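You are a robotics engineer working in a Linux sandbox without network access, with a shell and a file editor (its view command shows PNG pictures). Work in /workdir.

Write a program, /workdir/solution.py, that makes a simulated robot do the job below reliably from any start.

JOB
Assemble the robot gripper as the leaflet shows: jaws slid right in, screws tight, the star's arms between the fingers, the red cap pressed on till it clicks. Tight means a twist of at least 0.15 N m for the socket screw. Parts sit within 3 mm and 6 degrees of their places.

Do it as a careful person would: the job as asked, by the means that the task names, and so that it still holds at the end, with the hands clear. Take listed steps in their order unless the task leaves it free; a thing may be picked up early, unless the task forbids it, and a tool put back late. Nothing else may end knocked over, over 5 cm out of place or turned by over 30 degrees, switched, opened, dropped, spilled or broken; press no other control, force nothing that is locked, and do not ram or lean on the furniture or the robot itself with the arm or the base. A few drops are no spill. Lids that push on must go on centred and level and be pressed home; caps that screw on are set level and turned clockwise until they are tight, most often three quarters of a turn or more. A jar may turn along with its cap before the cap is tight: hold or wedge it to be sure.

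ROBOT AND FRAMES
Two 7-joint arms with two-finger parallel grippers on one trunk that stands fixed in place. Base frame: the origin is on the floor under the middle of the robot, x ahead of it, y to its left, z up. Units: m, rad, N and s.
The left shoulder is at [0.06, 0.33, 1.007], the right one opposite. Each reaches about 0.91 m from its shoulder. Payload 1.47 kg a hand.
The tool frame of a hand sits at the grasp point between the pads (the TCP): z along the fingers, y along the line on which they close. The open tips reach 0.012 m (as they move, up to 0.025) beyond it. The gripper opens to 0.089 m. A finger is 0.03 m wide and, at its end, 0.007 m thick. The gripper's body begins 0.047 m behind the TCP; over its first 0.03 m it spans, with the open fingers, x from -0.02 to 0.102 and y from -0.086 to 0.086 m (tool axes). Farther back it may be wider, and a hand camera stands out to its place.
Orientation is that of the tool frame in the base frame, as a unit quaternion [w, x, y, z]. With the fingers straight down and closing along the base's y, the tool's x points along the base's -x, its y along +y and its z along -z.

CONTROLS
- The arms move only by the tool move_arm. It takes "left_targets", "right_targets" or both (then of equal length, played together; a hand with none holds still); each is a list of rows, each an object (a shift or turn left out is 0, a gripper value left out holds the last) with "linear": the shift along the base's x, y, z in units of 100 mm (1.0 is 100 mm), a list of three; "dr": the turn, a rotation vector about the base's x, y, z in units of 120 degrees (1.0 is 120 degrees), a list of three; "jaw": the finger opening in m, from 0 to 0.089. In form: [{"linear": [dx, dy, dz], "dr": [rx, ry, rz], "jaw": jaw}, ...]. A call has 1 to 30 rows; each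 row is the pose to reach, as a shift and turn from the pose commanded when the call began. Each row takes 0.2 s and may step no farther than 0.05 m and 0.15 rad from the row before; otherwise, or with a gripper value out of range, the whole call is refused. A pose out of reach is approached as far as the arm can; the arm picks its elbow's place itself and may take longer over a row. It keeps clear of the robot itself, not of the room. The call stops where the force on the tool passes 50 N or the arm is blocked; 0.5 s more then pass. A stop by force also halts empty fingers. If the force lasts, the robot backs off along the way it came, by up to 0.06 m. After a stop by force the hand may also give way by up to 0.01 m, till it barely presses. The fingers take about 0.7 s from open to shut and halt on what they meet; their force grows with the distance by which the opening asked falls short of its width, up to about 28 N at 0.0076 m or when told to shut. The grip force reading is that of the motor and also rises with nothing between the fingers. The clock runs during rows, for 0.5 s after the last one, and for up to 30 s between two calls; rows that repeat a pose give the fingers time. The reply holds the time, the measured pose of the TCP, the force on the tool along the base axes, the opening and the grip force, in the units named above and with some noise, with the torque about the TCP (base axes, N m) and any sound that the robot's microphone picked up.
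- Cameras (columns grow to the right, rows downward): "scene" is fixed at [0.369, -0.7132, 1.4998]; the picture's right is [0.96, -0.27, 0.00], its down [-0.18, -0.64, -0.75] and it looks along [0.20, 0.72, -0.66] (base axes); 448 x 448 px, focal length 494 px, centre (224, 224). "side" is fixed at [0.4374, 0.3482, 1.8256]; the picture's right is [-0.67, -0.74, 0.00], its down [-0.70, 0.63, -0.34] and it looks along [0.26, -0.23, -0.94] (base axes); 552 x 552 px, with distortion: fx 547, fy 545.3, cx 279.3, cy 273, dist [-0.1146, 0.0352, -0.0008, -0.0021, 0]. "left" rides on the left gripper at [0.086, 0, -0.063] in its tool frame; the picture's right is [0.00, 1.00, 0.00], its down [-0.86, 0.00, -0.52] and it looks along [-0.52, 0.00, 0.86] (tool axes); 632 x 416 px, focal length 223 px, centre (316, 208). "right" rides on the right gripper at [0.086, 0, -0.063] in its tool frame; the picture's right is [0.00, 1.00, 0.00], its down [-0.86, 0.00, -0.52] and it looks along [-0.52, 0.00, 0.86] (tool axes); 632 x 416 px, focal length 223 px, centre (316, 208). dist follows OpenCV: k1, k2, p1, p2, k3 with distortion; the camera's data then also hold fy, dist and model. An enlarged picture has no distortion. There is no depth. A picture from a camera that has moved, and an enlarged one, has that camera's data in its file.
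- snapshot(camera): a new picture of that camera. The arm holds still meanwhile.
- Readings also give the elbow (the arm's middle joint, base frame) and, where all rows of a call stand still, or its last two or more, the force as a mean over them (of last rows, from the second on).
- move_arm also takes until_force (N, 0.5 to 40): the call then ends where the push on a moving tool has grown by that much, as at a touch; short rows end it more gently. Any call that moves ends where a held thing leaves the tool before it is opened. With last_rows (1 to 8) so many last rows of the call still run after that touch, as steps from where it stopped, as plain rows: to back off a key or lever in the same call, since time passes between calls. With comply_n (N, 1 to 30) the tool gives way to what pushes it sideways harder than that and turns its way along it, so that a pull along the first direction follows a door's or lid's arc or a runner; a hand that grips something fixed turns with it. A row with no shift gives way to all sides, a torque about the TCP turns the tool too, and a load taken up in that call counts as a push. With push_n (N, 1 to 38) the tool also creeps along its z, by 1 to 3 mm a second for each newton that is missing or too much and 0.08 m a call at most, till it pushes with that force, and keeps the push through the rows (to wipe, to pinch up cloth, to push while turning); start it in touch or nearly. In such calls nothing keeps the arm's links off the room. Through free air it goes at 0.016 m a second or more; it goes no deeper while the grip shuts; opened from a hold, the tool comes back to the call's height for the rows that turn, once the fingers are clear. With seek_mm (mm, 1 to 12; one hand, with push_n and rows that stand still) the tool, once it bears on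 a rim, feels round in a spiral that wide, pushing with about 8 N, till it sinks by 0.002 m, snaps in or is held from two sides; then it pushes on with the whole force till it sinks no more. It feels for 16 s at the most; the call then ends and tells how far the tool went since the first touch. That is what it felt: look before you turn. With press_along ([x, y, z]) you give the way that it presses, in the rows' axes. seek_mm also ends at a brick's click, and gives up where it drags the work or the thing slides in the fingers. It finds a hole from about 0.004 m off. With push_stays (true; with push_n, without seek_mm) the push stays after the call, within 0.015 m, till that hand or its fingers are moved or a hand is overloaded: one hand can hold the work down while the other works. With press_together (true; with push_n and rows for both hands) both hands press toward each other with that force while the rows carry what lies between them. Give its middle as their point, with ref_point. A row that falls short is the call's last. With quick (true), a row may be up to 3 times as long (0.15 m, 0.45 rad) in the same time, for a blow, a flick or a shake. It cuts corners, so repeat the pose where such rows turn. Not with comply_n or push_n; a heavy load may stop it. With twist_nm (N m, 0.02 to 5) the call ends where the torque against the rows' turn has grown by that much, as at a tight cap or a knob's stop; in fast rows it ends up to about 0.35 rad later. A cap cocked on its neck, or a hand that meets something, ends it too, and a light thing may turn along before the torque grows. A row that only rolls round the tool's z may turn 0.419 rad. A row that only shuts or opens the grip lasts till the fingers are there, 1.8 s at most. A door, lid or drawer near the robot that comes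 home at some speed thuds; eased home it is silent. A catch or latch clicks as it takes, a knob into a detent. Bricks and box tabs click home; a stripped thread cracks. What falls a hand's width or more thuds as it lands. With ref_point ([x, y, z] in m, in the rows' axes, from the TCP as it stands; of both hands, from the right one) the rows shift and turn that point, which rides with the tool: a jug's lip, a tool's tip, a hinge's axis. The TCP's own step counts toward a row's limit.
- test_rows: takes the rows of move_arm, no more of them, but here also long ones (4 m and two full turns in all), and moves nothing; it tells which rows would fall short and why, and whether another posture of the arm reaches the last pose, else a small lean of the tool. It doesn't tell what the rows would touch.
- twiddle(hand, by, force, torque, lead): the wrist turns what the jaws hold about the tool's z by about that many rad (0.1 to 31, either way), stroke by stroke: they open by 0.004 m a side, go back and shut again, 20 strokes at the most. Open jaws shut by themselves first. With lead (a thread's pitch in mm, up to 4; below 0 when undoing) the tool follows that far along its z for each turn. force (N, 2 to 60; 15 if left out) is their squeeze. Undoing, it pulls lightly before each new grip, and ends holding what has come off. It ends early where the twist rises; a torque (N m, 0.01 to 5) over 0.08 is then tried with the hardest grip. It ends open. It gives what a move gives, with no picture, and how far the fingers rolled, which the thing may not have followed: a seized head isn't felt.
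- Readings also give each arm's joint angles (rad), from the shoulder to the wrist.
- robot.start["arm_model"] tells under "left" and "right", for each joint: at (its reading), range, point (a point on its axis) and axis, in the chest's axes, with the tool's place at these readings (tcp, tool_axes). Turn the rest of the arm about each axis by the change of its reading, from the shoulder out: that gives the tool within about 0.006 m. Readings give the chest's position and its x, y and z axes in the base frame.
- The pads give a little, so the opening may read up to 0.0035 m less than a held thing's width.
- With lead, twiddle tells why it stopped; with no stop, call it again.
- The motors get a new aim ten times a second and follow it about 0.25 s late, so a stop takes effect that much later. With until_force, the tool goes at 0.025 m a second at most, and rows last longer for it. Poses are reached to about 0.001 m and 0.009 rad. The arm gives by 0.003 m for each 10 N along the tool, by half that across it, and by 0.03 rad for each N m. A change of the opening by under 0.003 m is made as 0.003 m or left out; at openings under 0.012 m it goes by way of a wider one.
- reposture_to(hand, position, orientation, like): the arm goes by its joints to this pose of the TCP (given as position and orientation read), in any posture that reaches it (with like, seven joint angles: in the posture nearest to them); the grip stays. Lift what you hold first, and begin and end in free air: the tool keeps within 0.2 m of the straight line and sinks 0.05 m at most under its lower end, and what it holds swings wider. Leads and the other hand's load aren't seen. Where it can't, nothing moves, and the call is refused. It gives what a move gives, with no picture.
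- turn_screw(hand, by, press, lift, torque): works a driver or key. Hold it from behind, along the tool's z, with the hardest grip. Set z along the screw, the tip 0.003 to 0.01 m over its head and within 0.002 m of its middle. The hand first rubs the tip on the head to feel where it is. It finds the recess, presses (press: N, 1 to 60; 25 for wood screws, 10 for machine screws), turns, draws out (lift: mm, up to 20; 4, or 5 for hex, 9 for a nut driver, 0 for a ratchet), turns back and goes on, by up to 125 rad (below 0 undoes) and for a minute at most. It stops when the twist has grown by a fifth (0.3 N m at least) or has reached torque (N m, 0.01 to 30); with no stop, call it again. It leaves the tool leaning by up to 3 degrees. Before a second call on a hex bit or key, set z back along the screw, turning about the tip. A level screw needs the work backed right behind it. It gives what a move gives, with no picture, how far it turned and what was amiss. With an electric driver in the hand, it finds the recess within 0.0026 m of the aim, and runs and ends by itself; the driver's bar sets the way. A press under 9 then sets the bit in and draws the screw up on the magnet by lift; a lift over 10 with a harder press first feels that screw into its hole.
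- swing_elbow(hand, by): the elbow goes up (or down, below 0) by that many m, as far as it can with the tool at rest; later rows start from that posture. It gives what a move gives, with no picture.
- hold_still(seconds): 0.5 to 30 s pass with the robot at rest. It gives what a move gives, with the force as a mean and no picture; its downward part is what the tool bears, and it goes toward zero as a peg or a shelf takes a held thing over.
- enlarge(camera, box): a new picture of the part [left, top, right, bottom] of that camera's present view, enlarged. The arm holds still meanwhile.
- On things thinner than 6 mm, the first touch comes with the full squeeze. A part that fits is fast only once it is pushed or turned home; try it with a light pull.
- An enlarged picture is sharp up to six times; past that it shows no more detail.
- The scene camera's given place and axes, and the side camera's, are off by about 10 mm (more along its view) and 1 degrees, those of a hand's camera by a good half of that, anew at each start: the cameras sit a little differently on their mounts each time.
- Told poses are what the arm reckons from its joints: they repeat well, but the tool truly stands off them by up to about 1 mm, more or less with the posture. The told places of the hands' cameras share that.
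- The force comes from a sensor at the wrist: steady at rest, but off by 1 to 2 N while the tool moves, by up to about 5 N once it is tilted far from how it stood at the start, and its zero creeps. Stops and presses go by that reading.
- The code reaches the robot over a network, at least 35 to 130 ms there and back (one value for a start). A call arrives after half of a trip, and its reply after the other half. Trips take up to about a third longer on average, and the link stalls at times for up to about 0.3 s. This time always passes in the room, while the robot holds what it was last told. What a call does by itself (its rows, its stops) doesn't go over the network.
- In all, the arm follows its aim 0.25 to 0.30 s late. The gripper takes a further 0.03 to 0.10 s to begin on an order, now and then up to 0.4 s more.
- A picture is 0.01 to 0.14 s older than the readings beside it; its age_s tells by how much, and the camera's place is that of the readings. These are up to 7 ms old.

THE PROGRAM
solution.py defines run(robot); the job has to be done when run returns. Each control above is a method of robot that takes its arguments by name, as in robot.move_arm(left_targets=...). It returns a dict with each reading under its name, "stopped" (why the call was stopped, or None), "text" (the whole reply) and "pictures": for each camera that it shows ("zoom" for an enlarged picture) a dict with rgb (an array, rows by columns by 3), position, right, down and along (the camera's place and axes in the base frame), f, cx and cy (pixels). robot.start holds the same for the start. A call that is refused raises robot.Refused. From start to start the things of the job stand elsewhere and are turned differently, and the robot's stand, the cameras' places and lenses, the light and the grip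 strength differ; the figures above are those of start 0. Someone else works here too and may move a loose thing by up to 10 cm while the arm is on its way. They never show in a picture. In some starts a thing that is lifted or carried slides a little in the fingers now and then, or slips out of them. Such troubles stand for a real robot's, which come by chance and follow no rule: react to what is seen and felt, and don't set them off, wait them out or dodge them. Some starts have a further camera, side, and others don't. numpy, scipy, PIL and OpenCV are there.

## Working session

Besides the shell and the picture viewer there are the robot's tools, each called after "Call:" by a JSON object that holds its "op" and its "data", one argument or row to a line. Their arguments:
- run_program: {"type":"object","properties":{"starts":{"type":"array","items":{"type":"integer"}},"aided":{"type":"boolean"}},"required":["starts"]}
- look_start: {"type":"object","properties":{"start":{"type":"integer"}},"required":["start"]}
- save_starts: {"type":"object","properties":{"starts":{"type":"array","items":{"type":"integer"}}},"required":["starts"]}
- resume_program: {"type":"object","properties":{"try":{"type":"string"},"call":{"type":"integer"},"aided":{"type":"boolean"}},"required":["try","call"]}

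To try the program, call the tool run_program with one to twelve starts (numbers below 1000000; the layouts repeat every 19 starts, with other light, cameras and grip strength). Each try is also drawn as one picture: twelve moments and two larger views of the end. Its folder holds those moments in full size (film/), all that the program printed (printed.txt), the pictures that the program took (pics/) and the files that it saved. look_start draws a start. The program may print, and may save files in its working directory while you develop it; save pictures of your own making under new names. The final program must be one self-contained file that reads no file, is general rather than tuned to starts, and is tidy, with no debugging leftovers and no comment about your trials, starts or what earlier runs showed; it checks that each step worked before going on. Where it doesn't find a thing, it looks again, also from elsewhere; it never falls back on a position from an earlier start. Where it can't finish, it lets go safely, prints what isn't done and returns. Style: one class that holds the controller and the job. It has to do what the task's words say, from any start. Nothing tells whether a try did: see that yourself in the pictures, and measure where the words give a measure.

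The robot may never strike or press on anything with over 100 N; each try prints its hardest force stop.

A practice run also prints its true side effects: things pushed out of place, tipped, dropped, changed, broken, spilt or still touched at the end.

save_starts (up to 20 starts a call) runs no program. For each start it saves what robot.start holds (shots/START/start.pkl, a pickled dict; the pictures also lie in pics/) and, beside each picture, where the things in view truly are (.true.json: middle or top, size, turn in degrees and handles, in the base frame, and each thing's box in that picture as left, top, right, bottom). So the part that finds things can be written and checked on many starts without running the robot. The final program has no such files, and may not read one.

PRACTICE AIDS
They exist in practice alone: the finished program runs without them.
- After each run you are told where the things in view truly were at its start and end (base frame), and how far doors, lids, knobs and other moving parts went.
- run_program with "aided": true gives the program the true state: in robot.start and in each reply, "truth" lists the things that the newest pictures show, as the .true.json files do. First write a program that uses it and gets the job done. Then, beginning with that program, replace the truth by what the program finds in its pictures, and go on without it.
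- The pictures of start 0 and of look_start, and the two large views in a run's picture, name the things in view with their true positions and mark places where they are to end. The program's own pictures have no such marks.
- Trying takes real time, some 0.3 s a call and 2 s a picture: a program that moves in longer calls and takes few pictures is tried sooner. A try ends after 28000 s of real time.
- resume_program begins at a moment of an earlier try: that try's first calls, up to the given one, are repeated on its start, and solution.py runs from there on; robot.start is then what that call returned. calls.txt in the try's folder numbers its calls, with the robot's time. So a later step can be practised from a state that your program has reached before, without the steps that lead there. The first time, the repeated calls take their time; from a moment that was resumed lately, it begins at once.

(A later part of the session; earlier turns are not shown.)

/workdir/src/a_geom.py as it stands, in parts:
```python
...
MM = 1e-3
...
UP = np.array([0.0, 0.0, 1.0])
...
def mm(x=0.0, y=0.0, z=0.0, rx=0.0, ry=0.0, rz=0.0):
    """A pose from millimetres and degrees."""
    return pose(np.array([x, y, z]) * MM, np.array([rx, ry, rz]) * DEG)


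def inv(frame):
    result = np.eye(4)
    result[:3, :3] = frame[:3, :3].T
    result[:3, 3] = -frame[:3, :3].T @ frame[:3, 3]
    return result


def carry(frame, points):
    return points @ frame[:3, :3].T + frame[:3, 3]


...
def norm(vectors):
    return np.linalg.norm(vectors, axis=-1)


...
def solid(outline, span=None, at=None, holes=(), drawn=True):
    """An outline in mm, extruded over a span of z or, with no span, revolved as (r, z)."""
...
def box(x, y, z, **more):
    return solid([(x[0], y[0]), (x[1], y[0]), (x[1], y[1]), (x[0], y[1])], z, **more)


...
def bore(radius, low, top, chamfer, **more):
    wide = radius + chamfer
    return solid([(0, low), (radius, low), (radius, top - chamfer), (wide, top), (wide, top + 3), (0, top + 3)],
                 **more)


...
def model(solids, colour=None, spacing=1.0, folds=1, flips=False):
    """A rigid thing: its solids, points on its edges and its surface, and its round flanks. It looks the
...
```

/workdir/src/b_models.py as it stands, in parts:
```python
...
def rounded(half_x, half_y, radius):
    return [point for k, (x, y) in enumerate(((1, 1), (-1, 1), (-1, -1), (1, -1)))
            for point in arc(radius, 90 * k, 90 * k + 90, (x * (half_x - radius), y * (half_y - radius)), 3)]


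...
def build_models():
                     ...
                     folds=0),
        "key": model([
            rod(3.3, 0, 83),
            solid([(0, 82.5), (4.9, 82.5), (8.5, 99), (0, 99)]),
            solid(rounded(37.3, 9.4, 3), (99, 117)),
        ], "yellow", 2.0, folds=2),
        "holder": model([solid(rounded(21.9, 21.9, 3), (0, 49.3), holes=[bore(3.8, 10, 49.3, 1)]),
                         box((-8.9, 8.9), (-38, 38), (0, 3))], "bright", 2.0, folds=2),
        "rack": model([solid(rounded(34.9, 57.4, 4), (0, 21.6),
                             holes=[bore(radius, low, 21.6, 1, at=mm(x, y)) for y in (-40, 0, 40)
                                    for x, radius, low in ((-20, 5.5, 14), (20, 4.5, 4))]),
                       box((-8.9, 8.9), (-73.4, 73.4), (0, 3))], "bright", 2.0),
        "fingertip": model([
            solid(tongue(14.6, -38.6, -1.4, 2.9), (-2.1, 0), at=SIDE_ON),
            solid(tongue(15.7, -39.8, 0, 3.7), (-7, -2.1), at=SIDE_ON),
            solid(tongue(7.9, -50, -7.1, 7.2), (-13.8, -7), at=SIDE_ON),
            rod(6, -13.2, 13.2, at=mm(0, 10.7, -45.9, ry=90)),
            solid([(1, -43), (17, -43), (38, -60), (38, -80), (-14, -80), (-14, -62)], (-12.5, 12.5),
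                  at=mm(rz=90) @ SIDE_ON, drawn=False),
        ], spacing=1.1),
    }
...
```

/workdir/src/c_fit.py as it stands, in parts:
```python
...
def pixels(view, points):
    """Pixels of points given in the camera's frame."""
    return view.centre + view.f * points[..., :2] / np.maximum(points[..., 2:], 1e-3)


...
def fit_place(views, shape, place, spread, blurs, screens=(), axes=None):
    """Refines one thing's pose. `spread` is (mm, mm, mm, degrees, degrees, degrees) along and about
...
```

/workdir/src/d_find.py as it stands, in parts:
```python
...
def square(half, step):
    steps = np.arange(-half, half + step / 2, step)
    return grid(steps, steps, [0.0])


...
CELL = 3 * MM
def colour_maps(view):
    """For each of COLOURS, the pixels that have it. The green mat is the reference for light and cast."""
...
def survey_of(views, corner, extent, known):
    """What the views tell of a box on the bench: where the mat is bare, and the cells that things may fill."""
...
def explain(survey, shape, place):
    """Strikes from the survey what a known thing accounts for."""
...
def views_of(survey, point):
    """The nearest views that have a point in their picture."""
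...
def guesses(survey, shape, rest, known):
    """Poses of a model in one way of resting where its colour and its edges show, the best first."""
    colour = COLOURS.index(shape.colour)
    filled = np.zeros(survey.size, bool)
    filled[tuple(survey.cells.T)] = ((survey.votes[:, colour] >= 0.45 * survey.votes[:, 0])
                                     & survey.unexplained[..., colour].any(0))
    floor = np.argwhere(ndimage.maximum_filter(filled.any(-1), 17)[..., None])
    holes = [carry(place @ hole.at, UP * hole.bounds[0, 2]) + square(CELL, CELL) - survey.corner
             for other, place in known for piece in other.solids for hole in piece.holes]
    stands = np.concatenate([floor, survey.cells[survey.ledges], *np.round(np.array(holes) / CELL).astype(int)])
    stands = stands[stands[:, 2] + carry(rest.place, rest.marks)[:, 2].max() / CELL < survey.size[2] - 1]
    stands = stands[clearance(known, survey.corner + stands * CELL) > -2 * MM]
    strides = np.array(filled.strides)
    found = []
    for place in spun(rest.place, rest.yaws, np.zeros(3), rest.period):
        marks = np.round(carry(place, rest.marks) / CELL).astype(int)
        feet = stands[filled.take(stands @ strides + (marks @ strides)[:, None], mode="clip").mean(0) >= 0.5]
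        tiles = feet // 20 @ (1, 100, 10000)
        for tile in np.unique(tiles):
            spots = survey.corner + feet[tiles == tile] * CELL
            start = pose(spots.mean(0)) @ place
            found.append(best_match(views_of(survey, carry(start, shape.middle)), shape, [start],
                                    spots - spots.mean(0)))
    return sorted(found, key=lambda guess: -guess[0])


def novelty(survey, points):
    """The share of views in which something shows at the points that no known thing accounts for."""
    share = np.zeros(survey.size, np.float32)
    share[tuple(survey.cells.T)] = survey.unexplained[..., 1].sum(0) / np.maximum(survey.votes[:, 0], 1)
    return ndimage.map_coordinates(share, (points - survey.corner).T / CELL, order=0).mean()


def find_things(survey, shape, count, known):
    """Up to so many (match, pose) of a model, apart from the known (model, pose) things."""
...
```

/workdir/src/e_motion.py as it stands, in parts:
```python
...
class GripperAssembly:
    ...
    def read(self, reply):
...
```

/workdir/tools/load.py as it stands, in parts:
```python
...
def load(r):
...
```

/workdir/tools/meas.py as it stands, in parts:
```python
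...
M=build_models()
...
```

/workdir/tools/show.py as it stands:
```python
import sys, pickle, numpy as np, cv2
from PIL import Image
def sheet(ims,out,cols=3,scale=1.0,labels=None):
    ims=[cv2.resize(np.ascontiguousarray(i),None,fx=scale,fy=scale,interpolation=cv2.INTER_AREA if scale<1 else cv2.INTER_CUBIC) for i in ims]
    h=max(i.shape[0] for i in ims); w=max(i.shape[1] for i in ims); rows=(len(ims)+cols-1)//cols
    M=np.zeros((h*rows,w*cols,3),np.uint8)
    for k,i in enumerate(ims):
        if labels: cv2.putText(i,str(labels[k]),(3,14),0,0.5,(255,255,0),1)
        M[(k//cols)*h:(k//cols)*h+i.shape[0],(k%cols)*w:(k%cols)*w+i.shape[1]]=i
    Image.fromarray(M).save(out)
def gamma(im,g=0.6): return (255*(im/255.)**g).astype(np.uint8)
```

```bash
cd /workdir && cat src/g_handle.py src/h_job.py dev_hooks.py build.py; cat t6.py tools/load.py
```

```text
    # ------------------------------------------------------------ measuring things

    def look_at(self, arm, shape, place, margin=0.008):
        return self.look(arm, carry(place, grid(*zip(shape.low - margin, shape.high + margin))))

    def viewpoint(self, arm, point, yaw, aside):
        """A handy pose over the skyline, near the given yaw, from which the camera looks down on a point."""
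        choices = []
        for turn in np.arange(-6, 6) * 30 * DEG:
            tool = self.aloft(arm, tool_pose(point, yaw + turn))
            for _ in range(3):
                camera = tool @ CAMERA_MOUNT
                ray = camera[:3, :3] @ (aside, -0.45, 1)
                miss = point - camera[:3, 3] - ray * (point[2] - camera[2, 3]) / min(ray[2], -0.3)
                tool = self.aloft(arm, tool_pose(tool[:3, 3] + miss * (1, 1, 0), yaw + turn))
            choices.append((self.strain(arm, tool) + 0.3 * abs(turn) + 8 * (1 + tool[2, 2]), tool))
        return min(choices, key=lambda choice: choice[0])[1]

    def inspect(self, arm, thing, yaw):
        """Measures a loose thing from two sides. Fails if it isn't where it was."""
        shape, others = thing.shape, self.scene(thing)
        middle, views = carry(thing.place, shape.middle), []
        for aside in (-0.3, 0.3):
            self.travel(arm, self.viewpoint(arm, middle, yaw, aside))
            yaw = lean_and_yaw(arm.tool)[1]
            views.append(self.look_at(arm, shape, thing.place, 0.025))
        coarse = [shrunk(view, 260 / view.f) for view in views]
        turns = [nudged(place, turn=UP * angle * DEG, pivot=middle) for angle in (-8, 0, 8)
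                 for place in spun(thing.place, 2, middle)]
        start = best_match(coarse, shape, turns, square(7.5 * MM, 1.5 * MM))[1]
        place, match = fit_place(views, shape, start, (2, 2, 3, 0, 0, 4), (1.5, 0.7, 0.3), others)
        self.note("  inspect", thing.kind, (place - thing.place)[:3, 3] / MM, match) #DEV
        self.show(views, shape, place) #DEV
        if match < 0.3:
            raise RuntimeError(f"the {thing.kind} is not where it was")
        thing.place = place
        sunk = self.bench - carry(place, shape.hull)[:, 2].min()
        if abs(sunk) < 2.2 * MM and thing.kind != "screw":
            thing.place = raised(place, sunk)
            self.shift_frame(arm, UP * sunk)

    def measure_grip(self, arm):
        """Measures how the held thing sits in the fingers."""
        thing = arm.held
        view = self.look_at(arm, thing.shape, arm.tool @ arm.grip)
        axes = arm.tool @ pose(UP * (tip_reach(arm.opening) - 4 * MM))
        place, match = fit_place([view], thing.shape, arm.tool @ arm.grip, (0.5, 0.4, 0.25, 0.7, 2, 0.7),
                                 (1, 0.5, 0.25), self.scene(thing), axes)
        self.note("  grip", self.apart(axes, arm.tool @ arm.grip, place), match, arm.opening) #DEV
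        self.show([view], thing.shape, place) #DEV
        arm.grip = inv(arm.tool) @ place

    def align(self, arm):
        """Takes the hand's bearings from the body and what is fitted to it."""
        view = self.look(arm, carry(self.body.place, np.array([(x, y, z) for x, y in arc(0.062, 0, 360)
                                                                for z in (0.07, 0.1)])))
        fitted = [(thing.shape, thing.place) for thing in self.things if thing.fitted and thing is not self.body]
        if arm.held:
            view.screens.append((arm.held.shape, arm.tool @ arm.grip))
        place, match = fit_place([view], self.body.shape, self.body.place, (1.5, 1.5, 1.5, 0, 0, 0),
                                 (1.5, 0.7, 0.3, 0.2), fitted)
        self.note("  align", (self.body.place - place)[:3, 3] / MM, match, arm.base_error / MM) #DEV
        self.show([view], self.body.shape, place, fitted) #DEV
        if match > 0.35:
            self.shift_frame(arm, (self.body.place - place)[:3, 3], [view])
        return view

    # ------------------------------------------------------------ handling things

    def pick(self, thing, plan):
        arm, grasp = plan.arm, plan.grasp
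        back = pose(-UP * (grasp.depth + 0.01))
        self.set_opening(arm, grasp.width + 2 * plan.gap)
        self.travel(arm, plan.start @ grasp.tool @ back)
        view = self.look_at(arm, thing.shape, thing.place)
        start, match = fit_place([view], thing.shape, plan.start, (0.4, 0.4, 0.4, 0, 0, 1), (1, 0.5, 0.25),
                                 self.scene(thing))
        self.note("  before", self.apart(arm.tool, plan.start, start), match) #DEV
        self.show([view], thing.shape, start) #DEV
        if match < 0.25:
            raise RuntimeError(f"the {thing.kind} is not where it was")
        tool = start @ grasp.tool
        self.go(arm, tool @ back, tool, step=0.005, until_force=5)
        self.set_opening(arm, 0)
        self.note("  closed", arm.opening, grasp.width, arm.force, self.apart(arm.tool, tool, arm.tool)) #DEV
        if not -4.5 * MM < arm.opening - grasp.width < 2 * MM:
            raise RuntimeError(f"the fingers did not close on the {thing.kind}")
        arm.held, arm.grip = thing, inv(arm.tool) @ start
        self.go(arm, raised(arm.tool, 0.02), step=0.007)
        self.go(arm, self.aloft(arm, arm.tool), step=0.03)

    def let_go(self, arm, width):
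        thing = arm.held
        thing.place, arm.held = arm.tool @ arm.grip, None
        self.set_opening(arm, width + 5 * MM)
        top = carry(thing.place, thing.shape.hull)[:, 2].max()
        self.go(arm, raised(arm.tool, top + 0.012 - carry(arm.tool, hand_corners(20))[:, 2].min()), step=0.012, rest=1)

    def insert(self, arm, plan):
        thing, seat = arm.held, plan.seat
        way = -seat.place[:3, 0] if thing.kind == "jaw" else -UP
        end = raised(plan.end, 0.5 * MM) if thing.kind == "jaw" else plan.end

        def tool_at(depth):
            return pose(way * depth) @ end @ inv(arm.grip)

        self.travel(arm, tool_at(-seat.depth - 0.006))
        self.measure_grip(arm)
        self.align(arm)
        self.go(arm, tool_at(-seat.depth - 0.003), rest=1)
        free = arm.force
        stopped = self.move(arm, tool_at(0.002 * (seat.let_go is seat.place)), step=2.5 * MM, until_force=6)
        self.note("  insert", stopped, self.apart(seat.place, end, arm.tool @ arm.grip), arm.force - free, self.sounds()) #DEV

    def transfer(self, thing, seats):
        plan = self.plan(thing, seats)
        self.inspect(plan.arm, thing, lean_and_yaw(plan.start @ plan.grasp.tool)[1])
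        plan = self.plan(thing, seats, plan.arm)
        self.note("  plan", plan.arm.name, plan.cost, plan.grasp.depth, plan.grasp.cost, np.arccos(-plan.grasp.tool[2, 2]) / DEG, plan.seat is None) #DEV
        arm = plan.arm
        self.pick(thing, plan)
        self.insert(arm, plan)
        self.let_go(arm, plan.grasp.width)
        view = self.look_at(arm, thing.shape, plan.seat.place)
        place, match = fit_place([view], thing.shape, plan.seat.place, (1, 1, 1, 0, 0, 2), (1.5, 0.7, 0.3),
                                 self.scene(thing))
        self.note("  seated", self.apart(plan.seat.place, plan.seat.place, place), match, self.truth(thing.kind, place)) #DEV
        self.show([view], thing.shape, place, self.scene(thing)) #DEV
        thing.place, thing.fitted = plan.seat.place, True

    # ------------------------------------------------------------ the leaflet's steps

    def seats(self, kind):
        host, places, depth = SEATS[kind]
        seats = [Record(place=thing.place @ place, depth=depth * MM) for thing in self.each(host, True)
                 for place in places]
        for seat in seats:
            seat.let_go = seat.place
            if kind == "sleeve":
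                seat.let_go, seat.depth = raised(seat.place, 27 * MM), seat.depth - 27 * MM
        return [seat for seat in seats
                if all(norm((thing.place - seat.place)[:3, 3]) > 0.015 for thing in self.each(kind, True))]

    def prepare(self):
        for arm in self.arms.values():
            self.reposture(arm, arm.park)
            self.set_opening(arm, 0.03)
        self.find_body()
        self.calibrate()
        self.take_stock()

    def work(self):
        if not self.things: #DEV
            self.prepare()
        for kind in SEATS:
            if kind == "star":
                break
            while self.seats(kind):
                self.checkpoint(kind) #DEV
                self.transfer(self.each(kind, False)[0], self.seats(kind))
        self.checkpoint("end") #DEV


import pickle, time, traceback, os
np.set_printoptions(precision=3, suppress=True, linewidth=220)
KIND={'bronze guide sleeve':'sleeve','piston':'piston','blue chip cover':'cover','black base jaw':'jaw','dowel pin':'dowel','aluminium finger':'finger','brass pusher star':'star','socket screw':'screw'}
class Proxy:
    def __init__(s, robot): s.r, s.n, s.start, s.Refused, s.truth, s.log = robot, 0, robot.start, robot.Refused, robot.start.get('truth'), open('replies.txt', 'w')
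    def __getattr__(s, name):
        def call(**kw):
            s.n += 1; out = getattr(s.r, name)(**kw); s.truth = out.get('truth') or s.truth
            if name not in ('enlarge', 'snapshot'): print('##', s.n, name, {k: (len(v) if k.endswith('targets') else v) for k, v in kw.items()}, out['text'].replace('\n', ' | '), file=s.log, flush=True)
            return out
        return call
class Dev(GripperAssembly):
    shots = 0
    def note(s, *a):
        def f(x):
            if isinstance(x, (float, np.floating)): return f'{x:.4f}' if abs(x) < 0.1 else f'{x:.2f}'
            if isinstance(x, np.ndarray): return '[' + ' '.join(f'{v:.3f}' if abs(x).max() < 1.2 and x.size == 3 and x[2] > 0.7 else f'{v:.2f}' if abs(x).max() < 1 else f'{v:.1f}' for v in x.ravel()) + ']'
            return str(x)
        with open('out.txt', 'a') as o: print(f"{s.reply['clock']:.0f}s #{s.robot.n}", *map(f, a), file=o)
    def apart(s, axes, a, b): return np.r_[(b - a)[:3, 3] @ axes[:3, :3] / MM, turn_between(a, b) @ axes[:3, :3] / DEG]
    def sounds(s): return [l for l in s.reply['text'].split('\n') if 'sound' in l.lower() or 'hear' in l.lower()] or ''
    def truth(s, kind, place):
        c = [t for t in s.robot.truth or [] if KIND.get(t['name']) == kind]
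        if not c: return ''
        t = min(c, key=lambda t: norm(t['centre'] - place[:3, 3])); return f"truth {t['centre']} yaw {t['yaw']} tilt {t['tilt']} {t['foot_top_z']}"
    def show(s, views, shape, place, screens=()):
        for view in views:
            im = (255 * (view.rgb / 255.) ** 0.7).astype(np.uint8)
            for u, v in pixels(view, carry(inv(view.camera) @ place, visible_edges(view, shape, place, screens)[0])): cv2.circle(im, (int(u * 16), int(v * 16)), 18, (255, 0, 255), -1, cv2.LINE_AA, 4)
            s.shots += 1; name = f'o{s.robot.n:04d}_{s.shots % 10}'; cv2.putText(im, name, (3, 16), 0, 0.6, (255, 255, 0), 2); cv2.imwrite(name + '.jpg', im[..., ::-1])
            kind = [k for k, m in s.models.items() if m is shape]
            with open('views.pkl', 'ab') as o: pickle.dump(dict(n=s.robot.n, kind=kind, place=place, png=cv2.imencode('.png', view.rgb)[1], camera=view.camera, f=view.f, centre=view.centre, tool=getattr(view, 'tool', None), opening=getattr(view, 'opening', 0), things=[(t.kind, t.place, t.fitted) for t in s.things]), o)
    def checkpoint(s, tag):
        s.note('CHECK', tag, time.strftime('%H:%M:%S'))
        pickle.dump(dict(things=[{k: v for k, v in vars(t).items() if k != 'shape'} for t in s.things], clutter=s.clutter, working=s.working, survey=Record(bare=s.survey.bare, corner=s.survey.corner),
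                         arms={h: (a.mount_error, a.base_error, a.bias, a.grip, [i for i, t in enumerate(s.things) if t is a.held]) for h, a in s.arms.items()}, start={k: v for k, v in s.first.items() if k in ('arm_model', 'pictures', 'chest position')}), open(f'state_{s.robot.n}.pkl', 'wb'))
def make(robot):
    p = Proxy(robot); st = None
    if RESUME:
        st = pickle.load(open(RESUME, 'rb')); p.start = {**robot.start, **st['start']}; p.n = int(RESUME.split('_')[-1][:-4])
    j = Dev(p); j.first = p.start
    if st:
        for t in st['things']: vars(j.add(t['kind'], t['place'])).update(t)
        j.body = j.things[0]; j.bench = j.body.place[2, 3]; j.clutter, j.working, j.survey = st['clutter'], st['working'], st['survey']
        for h, a in j.arms.items():
            a.mount_error, a.base_error, a.bias, a.grip, held = st['arms'][h]; a.held = j.things[held[0]] if held else None
        j.read(p.hold_still(seconds=0.5))
    return j
def run(robot):
    j = make(robot)
    try: (EXPERIMENT or Dev.work)(j)
    except Exception: j.note(traceback.format_exc()[-1500:]); print('FAILED')
"usage: build.py dev [resume.pkl|-] [experiment.py] | final"
import sys,glob,re
src=''.join(open(f).read() for f in sorted(glob.glob('/workdir/src/*.py')))
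if sys.argv[1]=='dev':
    res=sys.argv[2] if len(sys.argv)>2 and sys.argv[2]!='-' else None
    src+=f"\nRESUME={res and '/workdir/'+res!r}\nEXPERIMENT=None\n"+open('/workdir/dev_hooks.py').read()
    if len(sys.argv)>3: src+=open(sys.argv[3]).read()
else:
    src=''.join(l for l in src.splitlines(True) if '#DEV' not in l)
compile(src,'solution.py','exec')
open('/workdir/solution.py','w').write(src)
exec(open('tools/load.py').read())
if 0:
  for k,m in M.items(): print(k,len(m.skin),[(np.round(-r.place[2,:3],2).tolist(),r.yaws) for r in m.rests])
for r in sys.argv[1:] or sorted(glob.glob('runs/008_*')):
    V,B,T=load(r); t=time.time()
    S=survey_of(V['wide'],B[:3,3]-(0.36,0.7,0),(0.75,1.4,0.135),[(M['body'],B)]); print(r,len(S.cells),round(time.time()-t,1),[(p[:3,3]-B[:3,3],round(heading(p[:3,0])/DEG),m.high[1]) for m,p in S.stands])
    known=[(M['body'],B)]+S.stands
    for kind,n in (('rack',1),('holder',1),('key',1),('star',1),('piston',1),('finger',3),('jaw',3),('sleeve',1),('cover',1),('cap',1),('screw',3),('dowel',3)):
        t=time.time(); F=find_things(S,M[kind],n,known); o=''
        for s,p in F:
            known.append((M[kind],p)); explain(S,M[kind],p); c=carry(p,(M[kind].low+M[kind].high)/2)
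            tr=[(norm(C-c),tt) for k,C,tt in T if k==kind]
            if tr:
                e,tt=min(tr,key=lambda x:x[0]); o+=f' [{s:.2f} e={e/MM:.1f} tilt={np.arccos(min(p[2,2],1))/DEG:.0f}'+(f" dyaw={wrap(heading(p[:3,0])-tt['yaw']*DEG)/DEG:.0f}]" if kind in('jaw','finger') else ']')
            else: o+=f' [{s:.2f} {np.round((p[:3,3]-B[:3,3])/MM)} {heading(p[:3,0])/DEG:.0f} {p[2,2]:.1f}]'
        print(' ',kind,o.replace(' tilt=0','').replace(' dyaw=0','').replace(' dyaw=-0',''),S.debug or '',round(time.time()-t),end=';')
    print('\n  strangers',[(np.round(carry(p,m.middle)-B[:3,3],3),np.round(m.high-m.low,3)) for m,p in strangers(S)])
exec(open('tools/meas.py').read())
import glob,time
KIND={'bronze guide sleeve':'sleeve','piston':'piston','blue chip cover':'cover','black base jaw':'jaw','dowel pin':'dowel','aluminium finger':'finger','brass pusher star':'star','socket screw':'screw'}
def load(r):
    d=pickle.load(open(r+'/log.pkl','rb')); cal=pickle.load(open(r+'/cal.pkl','rb'))
    V={'tips':[],'body':[],'wide':[]}
    for l in d['log']:
        E,B=cal[l['hand']]
        v=make_view(l['pic']); v.tool=pose(d['B']-B[:3,3])@v.told@inv(CAMERA_MOUNT); v.opening=l['opening']; v.camera=v.tool@CAMERA_MOUNT@E
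        v.screens=[(M['fingertip'],v.tool@p) for p in fingertip_poses(v.opening)]
        V[l['tag']].append(v)
    return V,pose(d['B']),[(KIND[t['name']],np.array(t['centre']),t) for t in d['truth']]
```

```bash
cd /workdir && ls runs runs/009_start13 | head -150 | tr '\n' ' '; ls v | tr '\n' ' '; cat tools/meas.py | head -40; head -30 runs/009_start13/out.txt
```

```text
runs: 002_start0 003_start11 003_start2 003_start3 003_start6 003_start8 003_start9 004_start0 005_start0 006_start0 007_start4 007_start5 008_start100 008_start120 008_start140 008_start182 008_start202 008_start40 008_start60 008_start80 009_start13  runs/009_start13: calls.txt film film.png o0057_1.jpg o0057_2.jpg o0060_3.jpg o0066_4.jpg o0067_5.jpg o0072_6.jpg o0077_7.jpg o0077_8.jpg o0080_9.jpg o0086_0.jpg o0087_1.jpg o0092_2.jpg o0097_3.jpg o0097_4.jpg o0100_5.jpg o0106_6.jpg o0107_7.jpg o0112_8.jpg o0116_0.jpg o0116_9.jpg o0119_1.jpg o0125_2.jpg o0126_3.jpg o0131_4.jpg o0135_5.jpg o0135_6.jpg o0138_7.jpg o0144_8.jpg o0145_9.jpg o0150_0.jpg o0154_1.jpg o0154_2.jpg o0157_3.jpg o0163_4.jpg o0164_5.jpg o0169_6.jpg o0173_7.jpg o0173_8.jpg o0176_9.jpg o0182_0.jpg o0183_1.jpg o0188_2.jpg o0192_3.jpg o0192_4.jpg o0195_5.jpg o0201_6.jpg o0202_7.jpg o0207_8.jpg o0211_0.jpg o0211_9.jpg o0214_1.jpg o0220_2.jpg o0221_3.jpg o0226_4.jpg o0231_5.jpg o0231_6.jpg o0234_7.jpg o0240_8.jpg o0241_9.jpg o0246_0.jpg o0251_1.jpg o0251_2.jpg o0254_3.jpg o0260_4.jpg o0261_5.jpg o0266_6.jpg o0270_7.jpg o0270_8.jpg o0273_9.jpg o0279_0.jpg o0280_1.jpg o0285_2.jpg out.txt pics printed.txt replies.txt solution.py state_112.pkl state_131.pkl state_150.pkl state_169.pkl state_188.pkl state_207.pkl state_226.pkl state_246.pkl state_266.pkl state_285.pkl state_52.pkl state_72.pkl state_92.pkl views.pkl a.png b.png import sys; sys.path.insert(0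,'tools')
import pickle
from show import sheet, gamma
for f in ('a_geom','b_models','c_fit','d_find'): exec(open(f'src/{f}.py').read())
np.set_printoptions(precision=4,suppress=True,linewidth=200)
M=build_models()
def overlay(view,items,g=0.7,up=1,screens=()):
    im=cv2.resize(gamma(view.rgb,g),None,fx=up,fy=up,interpolation=cv2.INTER_CUBIC)
    for shape,place in items:
        P,_=visible_edges(view,shape,place,screens)
        for u,v in (pixels(view,carry(inv(view.camera)@place,P))+0.5)*up-0.5: cv2.circle(im,(int(u*16),int(v*16)),14,(255,0,255),-1,cv2.LINE_AA,4)
    return im
def per_edge(shape,obs,blur=0.5,minw=8):
    "obs: list of (view, place). prints offsets per edge"
    for n,piece in enumerate([e for p in shape.solids if p.drawn for e in (p,*p.holes)]):
        groups=[]
        for P,T in solid_edges(piece,0.5*MM):
            if piece.round: A=np.c_[P[:,:2]/norm(P[:,:2])[:,None],0*P[:,0]]; B=np.tile(UP,(len(P),1)); name=f'circle r={norm(P[0,:2])/MM:.2f} z={P[0,2]/MM:.2f}  (dr,dz)'
            else:
                if abs(T[0,2])>0.9: A=np.tile([1.,0,0],(len(P),1)); B=np.tile([0,1.,0],(len(P),1))
                else: A=np.cross(T,UP); A*=np.sign(A[0,np.argmax(abs(A[0]))]); B=np.tile(UP,(len(P),1))
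                name=f'line mid={np.round(P.mean(0)/MM,1)} len={len(P)*.5:.0f} A={np.round(A[0],1)}'
                if len(P)<7: continue
            R=piece.at[:3,:3].T; P=carry(piece.at,P); T=T@R; ok=is_crease(shape.solids,P,T)
            if ok.sum()>3: groups.append((name,lambda eye,v=(P[ok],T[ok],(A@R)[ok],(B@R)[ok]):v))
        for pc,rings,slope in shape.flanks:
            if pc is piece:
                def g(eye,fl=(pc,rings,slope)):
                    P,T=edges_from(Record(solids=shape.solids,flanks=[fl],points=np.zeros((0,3)),tangents=np.zeros((0,3))),eye)
                    l=carry(fl[0].back,P)*[1,1,0]; return P,T,(l/norm(l)[:,None])@fl[0].at[:3,:3].T,0*P
                groups.append((f'flank r={rings[:,0].mean()/MM:.2f} z={rings[:,1].mean()/MM:.1f}',g))
        for name,g in groups:
            tr=[]
            for view,place in obs:
                eye=carry(inv(place),view.camera[:3,3]); P,T,A,B=g(eye); S=inv(view.camera)@place
                if len(P)<3: continue
                ok=in_picture(view,pixels(view,carry(S,P)))&~hidden_by(shape,P,eye,-0.25*MM)
                if ok.sum()<3: continue
                t=trace_edges(view,S,P[ok],T[ok],4*blur*MM)
                J=np.array([((pixels(view,carry(S,P[ok]+D[ok]*MM))-t.spots)*t.across).sum(1) for D in (A,B)]); tr.append((t,J))
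14s #6 body [0.554 -0.149 0.723] 0.68
33s #15 mount left [-1.1 -0.7 -14.8] [0.560 -0.149 0.737] [0.49 0.60 0.60 0.62 0.65 0.69]
56s #26 mount right [-2.3 5.1 7.4] [0.561 -0.151 0.741] [0.71 0.72 0.62 0.65 0.69 0.61]
100s #52 found rack 0.84 [0.446 -0.395 0.739] 1.00
100s #52 found holder 0.82 [0.666 -0.425 0.740] 1.00
100s #52 found key 0.81 [0.665 -0.425 0.750] 1.00
100s #52 found star 0.92 [0.543 -0.520 0.740] 1.00
100s #52 found piston 0.84 [0.642 0.213 0.739] 1.00
100s #52 found finger 0.81 [0.647 0.116 0.739] 1.00
100s #52 found finger 0.78 [0.542 0.178 0.739] 1.00
100s #52 found finger 0.71 [0.494 0.039 0.739] 1.00
100s #52 found jaw 0.84 [0.460 0.166 0.739] 1.00
100s #52 found jaw 0.83 [0.564 -0.039 0.739] 1.00
100s #52 found jaw 0.82 [0.400 0.009 0.739] 1.00
100s #52 found sleeve 0.87 [0.487 -0.025 0.740] 1.00
100s #52 found cover 0.80 [0.699 -0.291 0.740] 1.00
100s #52 found cap 0.95 [0.540 -0.426 0.740] 1.00
100s #52 found dowel 0.87 [0.523 -0.462 0.740] 1.00
100s #52 found dowel 0.87 [0.525 -0.380 0.739] 1.00
100s #52 found dowel 0.81 [0.345 -0.442 0.738] 1.00
100s #52 CHECK sleeve 02:27:51
100s #52   plan pass 0.0050 1106 1 2.47
140s #57   inspect sleeve [-1.2 0.2 -0.9] 0.48
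140s #57   plan pass 0.0050 1106 1 2.47
140s #57   plan right 2.47 0.0065 1.48 0.0000 False
145s #60   before [-0.48 -0.08 0.27 -0.00 -0.00 -0.00] 0.73
149s #62   closed 0.0473 0.0472 [0.20 -0.20 0.00] [0.57 -0.23 0.19 -0.07 0.22 -0.05]
155s #66   grip [0.18 -0.16 0.12 -0.07 0.20 0.00] 0.75 0.0473
155s #67   align [0.26 -0.41 0.25] 0.70 [-0.3 1.0 -2.4]
158s #69   insert None [-0.17 -0.63 0.22 -0.32 -0.14 0.09] [0.20 0.10 0.00] 
```

View /workdir/start0/pics/000_side.png

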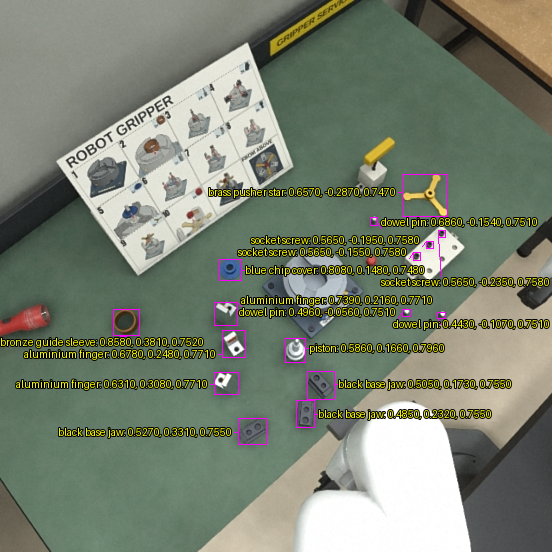

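```bash
cd /workdir && python3 t6.py runs/008_start80 runs/008_start182; grep -n "screw" shots/13/*.true.json shots/13/pics/*side*.true.json | head -3; python3 - <<'E'
import json,glob
for s in range(19):
    f=glob.glob(f'shots/{s}/pics/*.true.json')+glob.glob(f'shots/{s}/*.true.json')
    seen={}
    for x in f:
        d=json.load(open(x))
        d=d if isinstance(d,list) else d.get('things',d)
        for t in d:
            if 'screw' in t['name']: seen[tuple(t['centre'])]=(t.get('tilt'),t.get('foot_top_z'))
    print(s,seen)
E
```

```text
runs/008_start80 157033 1.6 [(array([ 0.2161, -0.121 ,  0.    ]), -5, np.float64(0.21581616876460794))]
  rack  [0.90 [-114. -244.    2.] 180 1.0]  7;  holder  [0.80 [ 106. -274.    1.] 0 1.0]  2;  key  [0.65 [ 105. -274.   11.] 90 1.0]  0;  star  [0.93 e=22.6]  1;  piston  [0.78 e=1.4]  0;  finger  [0.80 e=2.1] [0.77 e=1.8 dyaw=-1] [0.76 e=1.6]  3;  jaw  [0.90 e=2.4 dyaw=1] [0.89 e=1.5] [0.88 e=2.3]  4;  sleeve  [0.97 e=2.4]  0;  cover  [0.85 e=1.6]  0;  cap  [0.93 [  10. -252.    2.] 0 1.0]  0;  screw   6;  dowel  [0.88 e=1.4] [0.84 e=1.4] [0.79 e=1.0]  0;
  strangers []
runs/008_start182 162072 1.5 [(array([0.2389, 0.0365, 0.    ]), -8, np.float64(0.21574290408466634))]
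  rack  [0.89 [-114. -245.    1.] -0 1.0]  11;  holder  [0.86 [ 106. -275.    1.] -0 1.0]  2;  key  [0.79 [ 106. -275.   12.] 90 1.0]  0;  star  [1.01 e=22.3]  1;  piston  [0.82 e=0.8]  0;  finger  [0.76 e=0.5] [0.74 e=0.5] [0.73 e=0.6]  3;  jaw  [0.83 e=0.7 dyaw=1] [0.83 e=0.9] [0.81 e=0.4] [(0.42, [0.493, 0.252, 0.755])] 3;  sleeve  [0.96 e=1.0]  0;  cover  [0.88 e=1.1]  0;  cap  [0.91 [ 105. -170.    1.] 0 1.0]  0;  screw  [0.50 e=0.8] [0.47 e=1.6]  5;  dowel  [0.95 e=0.8] [0.94 e=1.0] [0.86 e=1.0]  1;
  strangers []
shots/13/pics/000_side.true.json:1:{"time_s": 0.0, "things": [{"name": "bronze guide sleeve", "centre": [0.485, -0.026, 0.752], "size": [0.047, 0.047, 0.024], "yaw": -166.0, "tilt": 0, "foot_top_z": [0.74, 0.764], "box": [264, 207, 284, 230]}, {"name": "piston", "centre": [0.64, 0.213, 0.796], "size": [0.038, 0.038, 0.111], "yaw": -175.0, "tilt": 0, "foot_top_z": [0.74, 0.851], "box": [341, 111, 358, 142]}, {"name": "blue chip cover", "centre": [0.697, -0.29, 0.748], "size": [0.045, 0.045, 0.015], "yaw": -131.0, "tilt": 0, "foot_top_z": [0.74, 0.755], "box": [345, 332, 366, 353]}, {"name": "black base jaw", "centre": [0.561, -0.039, 0.755], "size": [0.047, 0.03, 0.031], "yaw": -2.0, "tilt": 0, "foot_top_z": [0.74, 0.771], "box": [296, 220, 318, 236]}, {"name": "dowel pin", "centre": [0.522, -0.462, 0.751], "size": [0.01, 0.01, 0.022], "yaw": -138.0, "tilt": 0, "foot_top_z": [0.74, 0.762]}, {"name": "aluminium finger", "centre": [0.492, 0.039, 0.771], "size": [0.04, 0.024, 0.062], "yaw": -16.0, "tilt": 0, "foot_top_z": [0.74, 0.802], "box": [271, 181, 290, 202]}, {"name": "black base jaw", "centre": [0.398, 0.008, 0.755], "size": [0.047, 0.03, 0.031], "yaw": 99.0, "tilt": 0, "foot_top_z": [0.74, 0.771], "box": [233, 188, 246, 212]}, {"name": "dowel pin", "centre":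 [0.524, -0.38, 0.751], "size": [0.01, 0.01, 0.022], "yaw": 117.0, "tilt": 0, "foot_top_z": [0.74, 0.762], "box": [271, 371, 276, 377]}, {"name": "aluminium finger", "centre": [0.644, 0.116, 0.771], "size": [0.04, 0.024, 0.062], "yaw": 153.0, "tilt": 0, "foot_top_z": [0.74, 0.802], "box": [338, 154, 358, 180]}, {"name": "black base jaw", "centre": [0.457, 0.166, 0.755], "size": [0.047, 0.03, 0.031], "yaw": -156.0, "tilt": 0, "foot_top_z": [0.74, 0.771], "box": [261, 134, 283, 152]}, {"name": "dowel pin", "centre": [0.344, -0.442, 0.751], "size": [0.01, 0.01, 0.022], "yaw": 99.0, "tilt": 0, "foot_top_z": [0.74, 0.762], "box": [184, 390, 190, 395]}, {"name": "aluminium finger", "centre": [0.539, 0.178, 0.771], "size": [0.04, 0.024, 0.062], "yaw": -33.0, "tilt": 0, "foot_top_z": [0.74, 0.802], "box": [297, 129, 317, 152]}, {"name": "brass pusher star", "centre": [0.53, -0.522, 0.747], "size": [0.106, 0.094, 0.014], "yaw": -77.0, "tilt": 0, "foot_top_z": [0.74, 0.754], "box": [247, 413, 292, 462]}, {"name": "socket screw", "centre": [0.465, -0.355, 0.758], "size": [0.013, 0.013, 0.028], "yaw": -90.0, "tilt": 0, "foot_top_z": [0.744, 0.772], "box": [244, 355, 251, 361]}, {"name": "socket screw", "centre": [0.465, -0.395, 0.758], "size": [0.013, 0.013, 0.028], "yaw": -90.0, "tilt": 0, "foot_top_z": [0.744, 0.772], "box": [242, 373, 248, 380]}, {"name": "socket screw", "centre": [0.465, -0.435, 0.758], "size": [0.013, 0.013, 0.028], "yaw": -90.0, "tilt": 0, "foot_top_z": [0.744, 0.772], "box": [240, 392, 246, 399]}]}
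0 {(0.565, -0.155, 0.758): (0, [0.744, 0.772]), (0.565, -0.195, 0.758): (0, [0.744, 0.772]), (0.565, -0.235, 0.758): (0, [0.744, 0.772])}
1 {(0.565, -0.255, 0.758): (0, [0.744, 0.772]), (0.565, -0.295, 0.758): (0, [0.744, 0.772]), (0.565, -0.335, 0.758): (0, [0.744, 0.772])}
2 {(0.533, -0.303, 0.756): (2, [0.742, 0.77]), (0.515, -0.345, 0.758): (0, [0.744, 0.772]), (0.515, -0.385, 0.758): (0, [0.744, 0.772])}
3 {(0.415, -0.205, 0.758): (0, [0.744, 0.772]), (0.415, -0.245, 0.758): (0, [0.744, 0.772]), (0.415, -0.285, 0.758): (0, [0.744, 0.772])}
4 {(0.615, -0.155, 0.758): (0, [0.744, 0.772]), (0.615, -0.195, 0.758): (0, [0.744, 0.772]), (0.615, -0.235, 0.758): (0, [0.744, 0.772])}
5 {(0.365, -0.205, 0.758): (0, [0.744, 0.772]), (0.365, -0.245, 0.758): (0, [0.744, 0.772]), (0.365, -0.285, 0.758): (0, [0.744, 0.772])}
6 {(0.52, -0.262, 0.745): (80, [0.734, 0.757]), (0.515, -0.345, 0.758): (0, [0.744, 0.772]), (0.515, -0.385, 0.758): (0, [0.744, 0.772])}
7 {(0.615, -0.255, 0.758): (0, [0.744, 0.772]), (0.615, -0.295, 0.758): (0, [0.744, 0.772]), (0.615, -0.335, 0.758): (0, [0.744, 0.772])}
8 {(0.465, -0.205, 0.758): (0, [0.744, 0.772]), (0.465, -0.245, 0.758): (0, [0.744, 0.772]), (0.47, -0.307, 0.756): (3, [0.742, 0.77])}
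9 {(0.465, -0.155, 0.758): (0, [0.744, 0.772]), (0.484, -0.187, 0.756): (2, [0.742, 0.77]), (0.465, -0.235, 0.758): (0, [0.744, 0.772])}
10 {(0.465, -0.355, 0.758): (0, [0.744, 0.772]), (0.465, -0.395, 0.758): (0, [0.744, 0.772]), (0.465, -0.435, 0.758): (0, [0.744, 0.772])}
11 {(0.55, -0.135, 0.758): (0, [0.744, 0.772]), (0.565, -0.195, 0.758): (0, [0.744, 0.772]), (0.565, -0.235, 0.758): (0, [0.744, 0.772])}
12 {(0.515, -0.255, 0.758): (0, [0.744, 0.772]), (0.515, -0.295, 0.758): (0, [0.744, 0.772]), (0.515, -0.335, 0.758): (0, [0.744, 0.772])}
13 {(0.465, -0.355, 0.758): (0, [0.744, 0.772]), (0.465, -0.395, 0.758): (0, [0.744, 0.772]), (0.465, -0.435, 0.758): (0, [0.744, 0.772])}
14 {(0.565, -0.305, 0.758): (0, [0.744, 0.772]), (0.565, -0.345, 0.758): (0, [0.744, 0.772]), (0.565, -0.385, 0.758): (0, [0.744, 0.772])}
15 {(0.515, -0.205, 0.758): (0, [0.744, 0.772]), (0.515, -0.245, 0.758): (0, [0.744, 0.772]), (0.515, -0.285, 0.758): (0, [0.744, 0.772])}
16 {(0.465, -0.355, 0.758): (0, [0.744, 0.772]), (0.465, -0.395, 0.758): (0, [0.744, 0.772]), (0.465, -0.435, 0.758): (0, [0.744, 0.772])}
17 {(0.465, -0.255, 0.758): (0, [0.744, 0.772]), (0.465, -0.295, 0.758): (0, [0.744, 0.772]), (0.465, -0.335, 0.758): (0, [0.744, 0.772])}
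18 {(0.515, -0.305, 0.758): (0, [0.744, 0.772]), (0.515, -0.345, 0.758): (0, [0.744, 0.772]), (0.515, -0.385, 0.758): (0, [0.744, 0.772])}grep: shots/13/*.true.json: No such file or directory
```

```bash
cd /workdir && cat tools/show.py && cat > t7.py <<'E'
exec(open('tools/load.py').read())
ims=[]
for r in ['runs/008_start80','runs/008_start182','runs/008_start40']:
    V,B,T=load(r)
    c=B[:3,3]+(-0.1,-0.245,0.025)
    vs=sorted(V['wide'],key=lambda v:norm(v.camera[:3,3]-c))[:4]
    for v in vs:
        u,w=pixels(v,carry(inv(v.camera),c)).astype(int)
        pad=np.pad(v.rgb,((60,60),(60,60),(0,0)))
        cm=np.pad(colour_maps(v)[...,[3,2,5]].astype(np.uint8)*255,((60,60),(60,60),(0,0)))
        u=np.clip(u,0,v.size[0]);w=np.clip(w,0,v.size[1])
        ims.append(cv2.resize(np.vstack([pad[w+20:w+100,u:u+120],cm[w+20:w+100,u:u+120]]),None,fx=2.5,fy=2.5,interpolation=cv2.INTER_NEAREST))
    print(v.size,v.f)
cv2.imwrite('v/a.png',np.vstack([np.hstack(ims[i*4:i*4+4]) for i in range(3)])[...,::-1])
E
python3 t7.py
```

```text
import sys, pickle, numpy as np, cv2
from PIL import Image
def sheet(ims,out,cols=3,scale=1.0,labels=None):
    ims=[cv2.resize(np.ascontiguousarray(i),None,fx=scale,fy=scale,interpolation=cv2.INTER_AREA if scale<1 else cv2.INTER_CUBIC) for i in ims]
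    h=max(i.shape[0] for i in ims); w=max(i.shape[1] for i in ims); rows=(len(ims)+cols-1)//cols
    M=np.zeros((h*rows,w*cols,3),np.uint8)
    for k,i in enumerate(ims):
        if labels: cv2.putText(i,str(labels[k]),(3,14),0,0.5,(255,255,0),1)
        M[(k//cols)*h:(k//cols)*h+i.shape[0],(k%cols)*w:(k%cols)*w+i.shape[1]]=i
    Image.fromarray(M).save(out)
def gamma(im,g=0.6): return (255*(im/255.)**g).astype(np.uint8)
[632 416] 336.7
[632 416] 336.7
[632 416] 336.7
```

View /workdir/v/a.png

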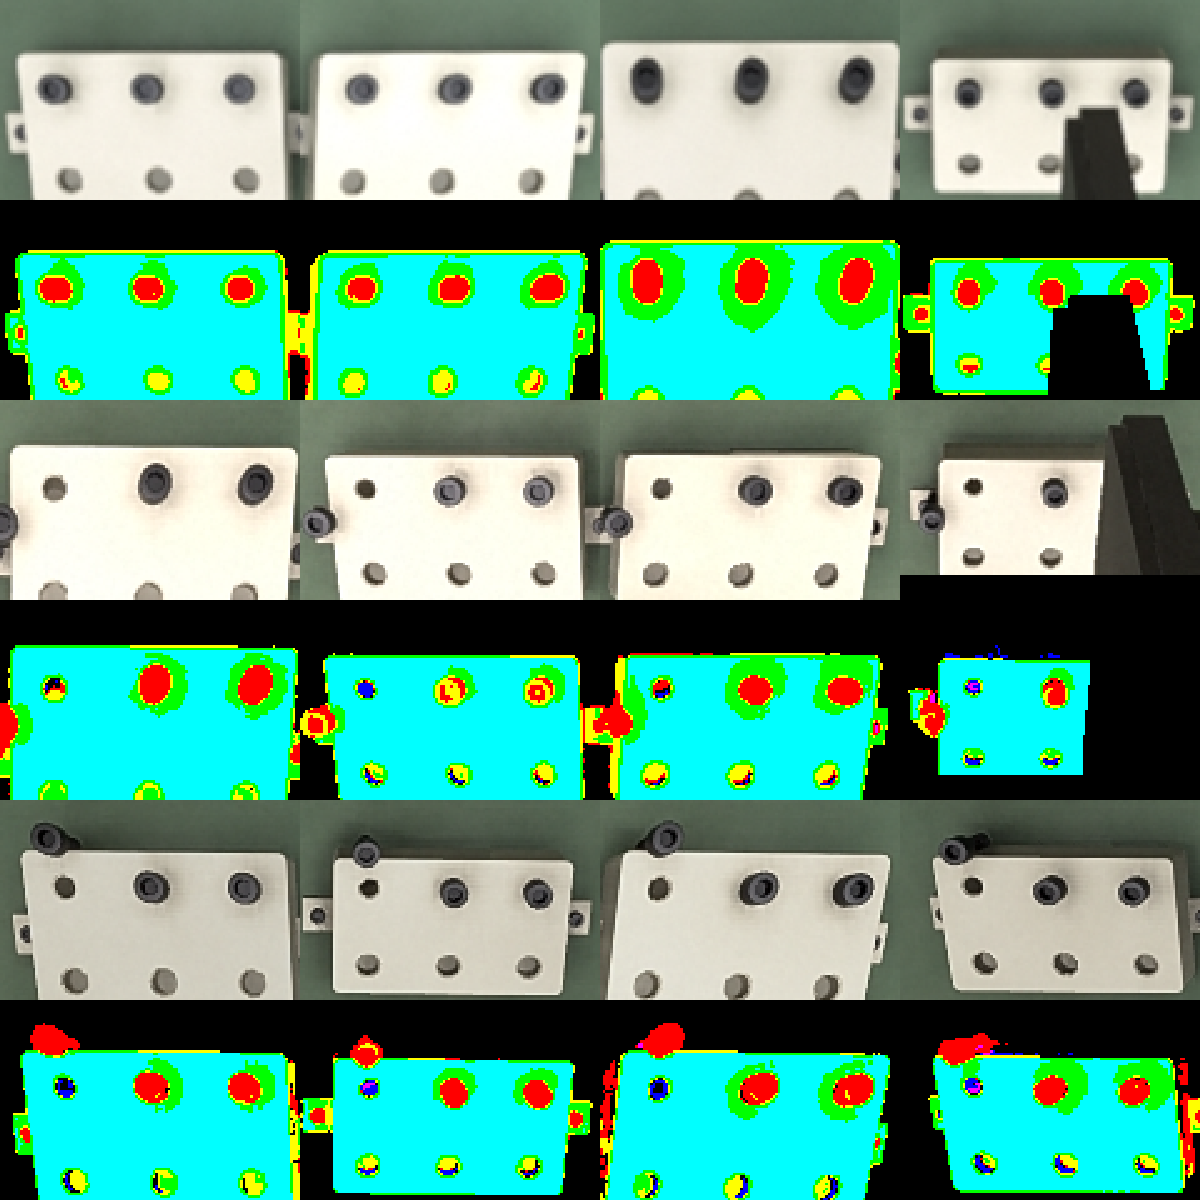

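```bash
cd /workdir && python3 - <<'E'
import re
p='src/b_models.py'; s=open(p).read()
old=s[s.index('        "rack": model('):s.index('        "fingertip"')]
new='''        "rack": model([solid(rounded(34.9, 57.4, 4), (0, 21.6),
                             holes=[bore(5, 4, 21.6, 1, at=mm(x, y)) for x in (-20, 20) for y in (-40, 0, 40)]),
                       box((-8.9, 8.9), (-73.4, 73.4), (0, 3))], "bright", 2.0, folds=2),
'''
s=s.replace(old,new); open(p,'w').write(s)
p='src/d_find.py'; s=open(p).read()
old=s[s.index('    holes = [carry(place @ hole.at'):s.index('    stands = stands[stands[:, 2] + carry')]
new='''    holes = [carry(place @ hole.at, UP * height) + square(CELL, CELL) - survey.corner
             for other, place in known for piece in other.solids for hole in piece.holes
             for height in np.arange(*hole.bounds[:, 2], CELL)]
    stands = np.concatenate([floor, survey.cells[survey.ledges], *np.round(np.array(holes) / CELL).astype(int)])
'''
s=s.replace(old,new); open(p,'w').write(s)
E
cat > t7.py <<'E'
exec(open('tools/load.py').read())
for r in sys.argv[1:]:
    V,B,T=load(r); t=time.time()
    S=survey_of(V['wide'],B[:3,3]-(0.36,0.7,0),(0.75,1.4,0.135),[(M['body'],B)])
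    known=[(M['body'],B)]+S.stands
    for s,p in find_things(S,M['rack'],1,known): known.append((M['rack'],p)); explain(S,M['rack'],p)
    sh=M['screw']
    for rest in sh.rests:
        G=guesses(S,sh,rest,known); print(r,np.round(rest.place[2,:3],2),len(G))
        for k,C,tt in T:
            if k!='screw': continue
            near=[(i,s,p) for i,(s,p) in enumerate(G) if norm(carry(p,sh.middle)-C)<0.008][:1]
            for i,s,p in near:
                p2,m=fit_place(views_of(S,C),sh,p,(3,3,1,0,0,8),(2,1),known); print('  ',C,i,round(s,2),np.round((carry(p,sh.middle)-C)/MM,1),np.round((carry(p2,sh.middle)-C)/MM,1),round(m,2),round(novelty(S,carry(p2,rest.marks)),2))
E
python3 t7.py runs/008_start182 runs/008_start40 runs/008_start120
```

```text
runs/008_start182 [0. 0. 1.] 33
   [ 0.55  -0.135  0.758] 2 0.26 [ 2.   1.  -1.1] [ 1.3  0.7 -0.7] 0.43 0.16
   [ 0.565 -0.195  0.758] 1 0.28 [2.  1.  1.9] [ 0.8 -0.   0.2] 0.5 0.0
   [ 0.565 -0.235  0.758] 0 0.29 [ 2.  -1.  -4.1] [ 1.  -0.4 -4.4] 0.45 0.0
runs/008_start182 [-0.99  0.    0.13] 826
   [ 0.565 -0.195  0.758] 294 0.12 [-1.  -2.   5.7] [-1.2 -0.1  6.2] 0.16 0.0
   [ 0.565 -0.235  0.758] 163 0.14 [ 2.  -1.   5.7] [-0.9 -1.6  5.1] 0.18 0.0
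runs/008_start182 [ 0.  0. -1.] 34
   [ 0.55  -0.135  0.758] 5 0.16 [-1.   4.  -4.1] [-1.1  2.8 -4.6] 0.23 0.06
runs/008_start40 [0. 0. 1.] 39
   [ 0.533 -0.303  0.756] 1 0.27 [ 2.   1.  -2.1] [ 1.3  0.  -1.1] 0.45 0.18
   [ 0.515 -0.345  0.758] 2 0.26 [ 2.   1.  -1.1] [ 0.6 -0.4 -0.8] 0.58 0.0
   [ 0.515 -0.385  0.758] 0 0.29 [-1.  -1.  -1.1] [ 0.4 -0.5 -0.7] 0.57 0.0
runs/008_start40 [-0.99  0.    0.13] 905
   [ 0.515 -0.385  0.758] 285 0.12 [ 2.  -1.   5.7] [ 2.1 -1.4  5.5] 0.15 0.0
runs/008_start40 [ 0.  0. -1.] 38
   [ 0.533 -0.303  0.756] 5 0.18 [-1.   1.  -2.1] [-1.4 -0.3 -2.3] 0.32 0.15
runs/008_start120 [0. 0. 1.] 39
   [ 0.515 -0.345  0.758] 0 0.35 [ 2.   1.  -1.1] [ 1.   0.8 -1. ] 0.52 0.0
   [ 0.515 -0.385  0.758] 1 0.31 [ 2.   2.  -1.1] [ 0.9  0.7 -1. ] 0.53 0.0
runs/008_start120 [-0.99  0.    0.13] 943
   [ 0.521 -0.262  0.745] 0 0.26 [2.  2.  0.7] [0.5 1.2 0.2] 0.57 0.79
   [ 0.515 -0.345  0.758] 15 0.2 [2.  1.  2.7] [1.3 0.8 2.9] 0.25 0.0
   [ 0.515 -0.385  0.758] 23 0.19 [ 2.  -1.   2.7] [1.2 0.1 2.7] 0.23 0.0
runs/008_start120 [ 0.  0. -1.] 40
```

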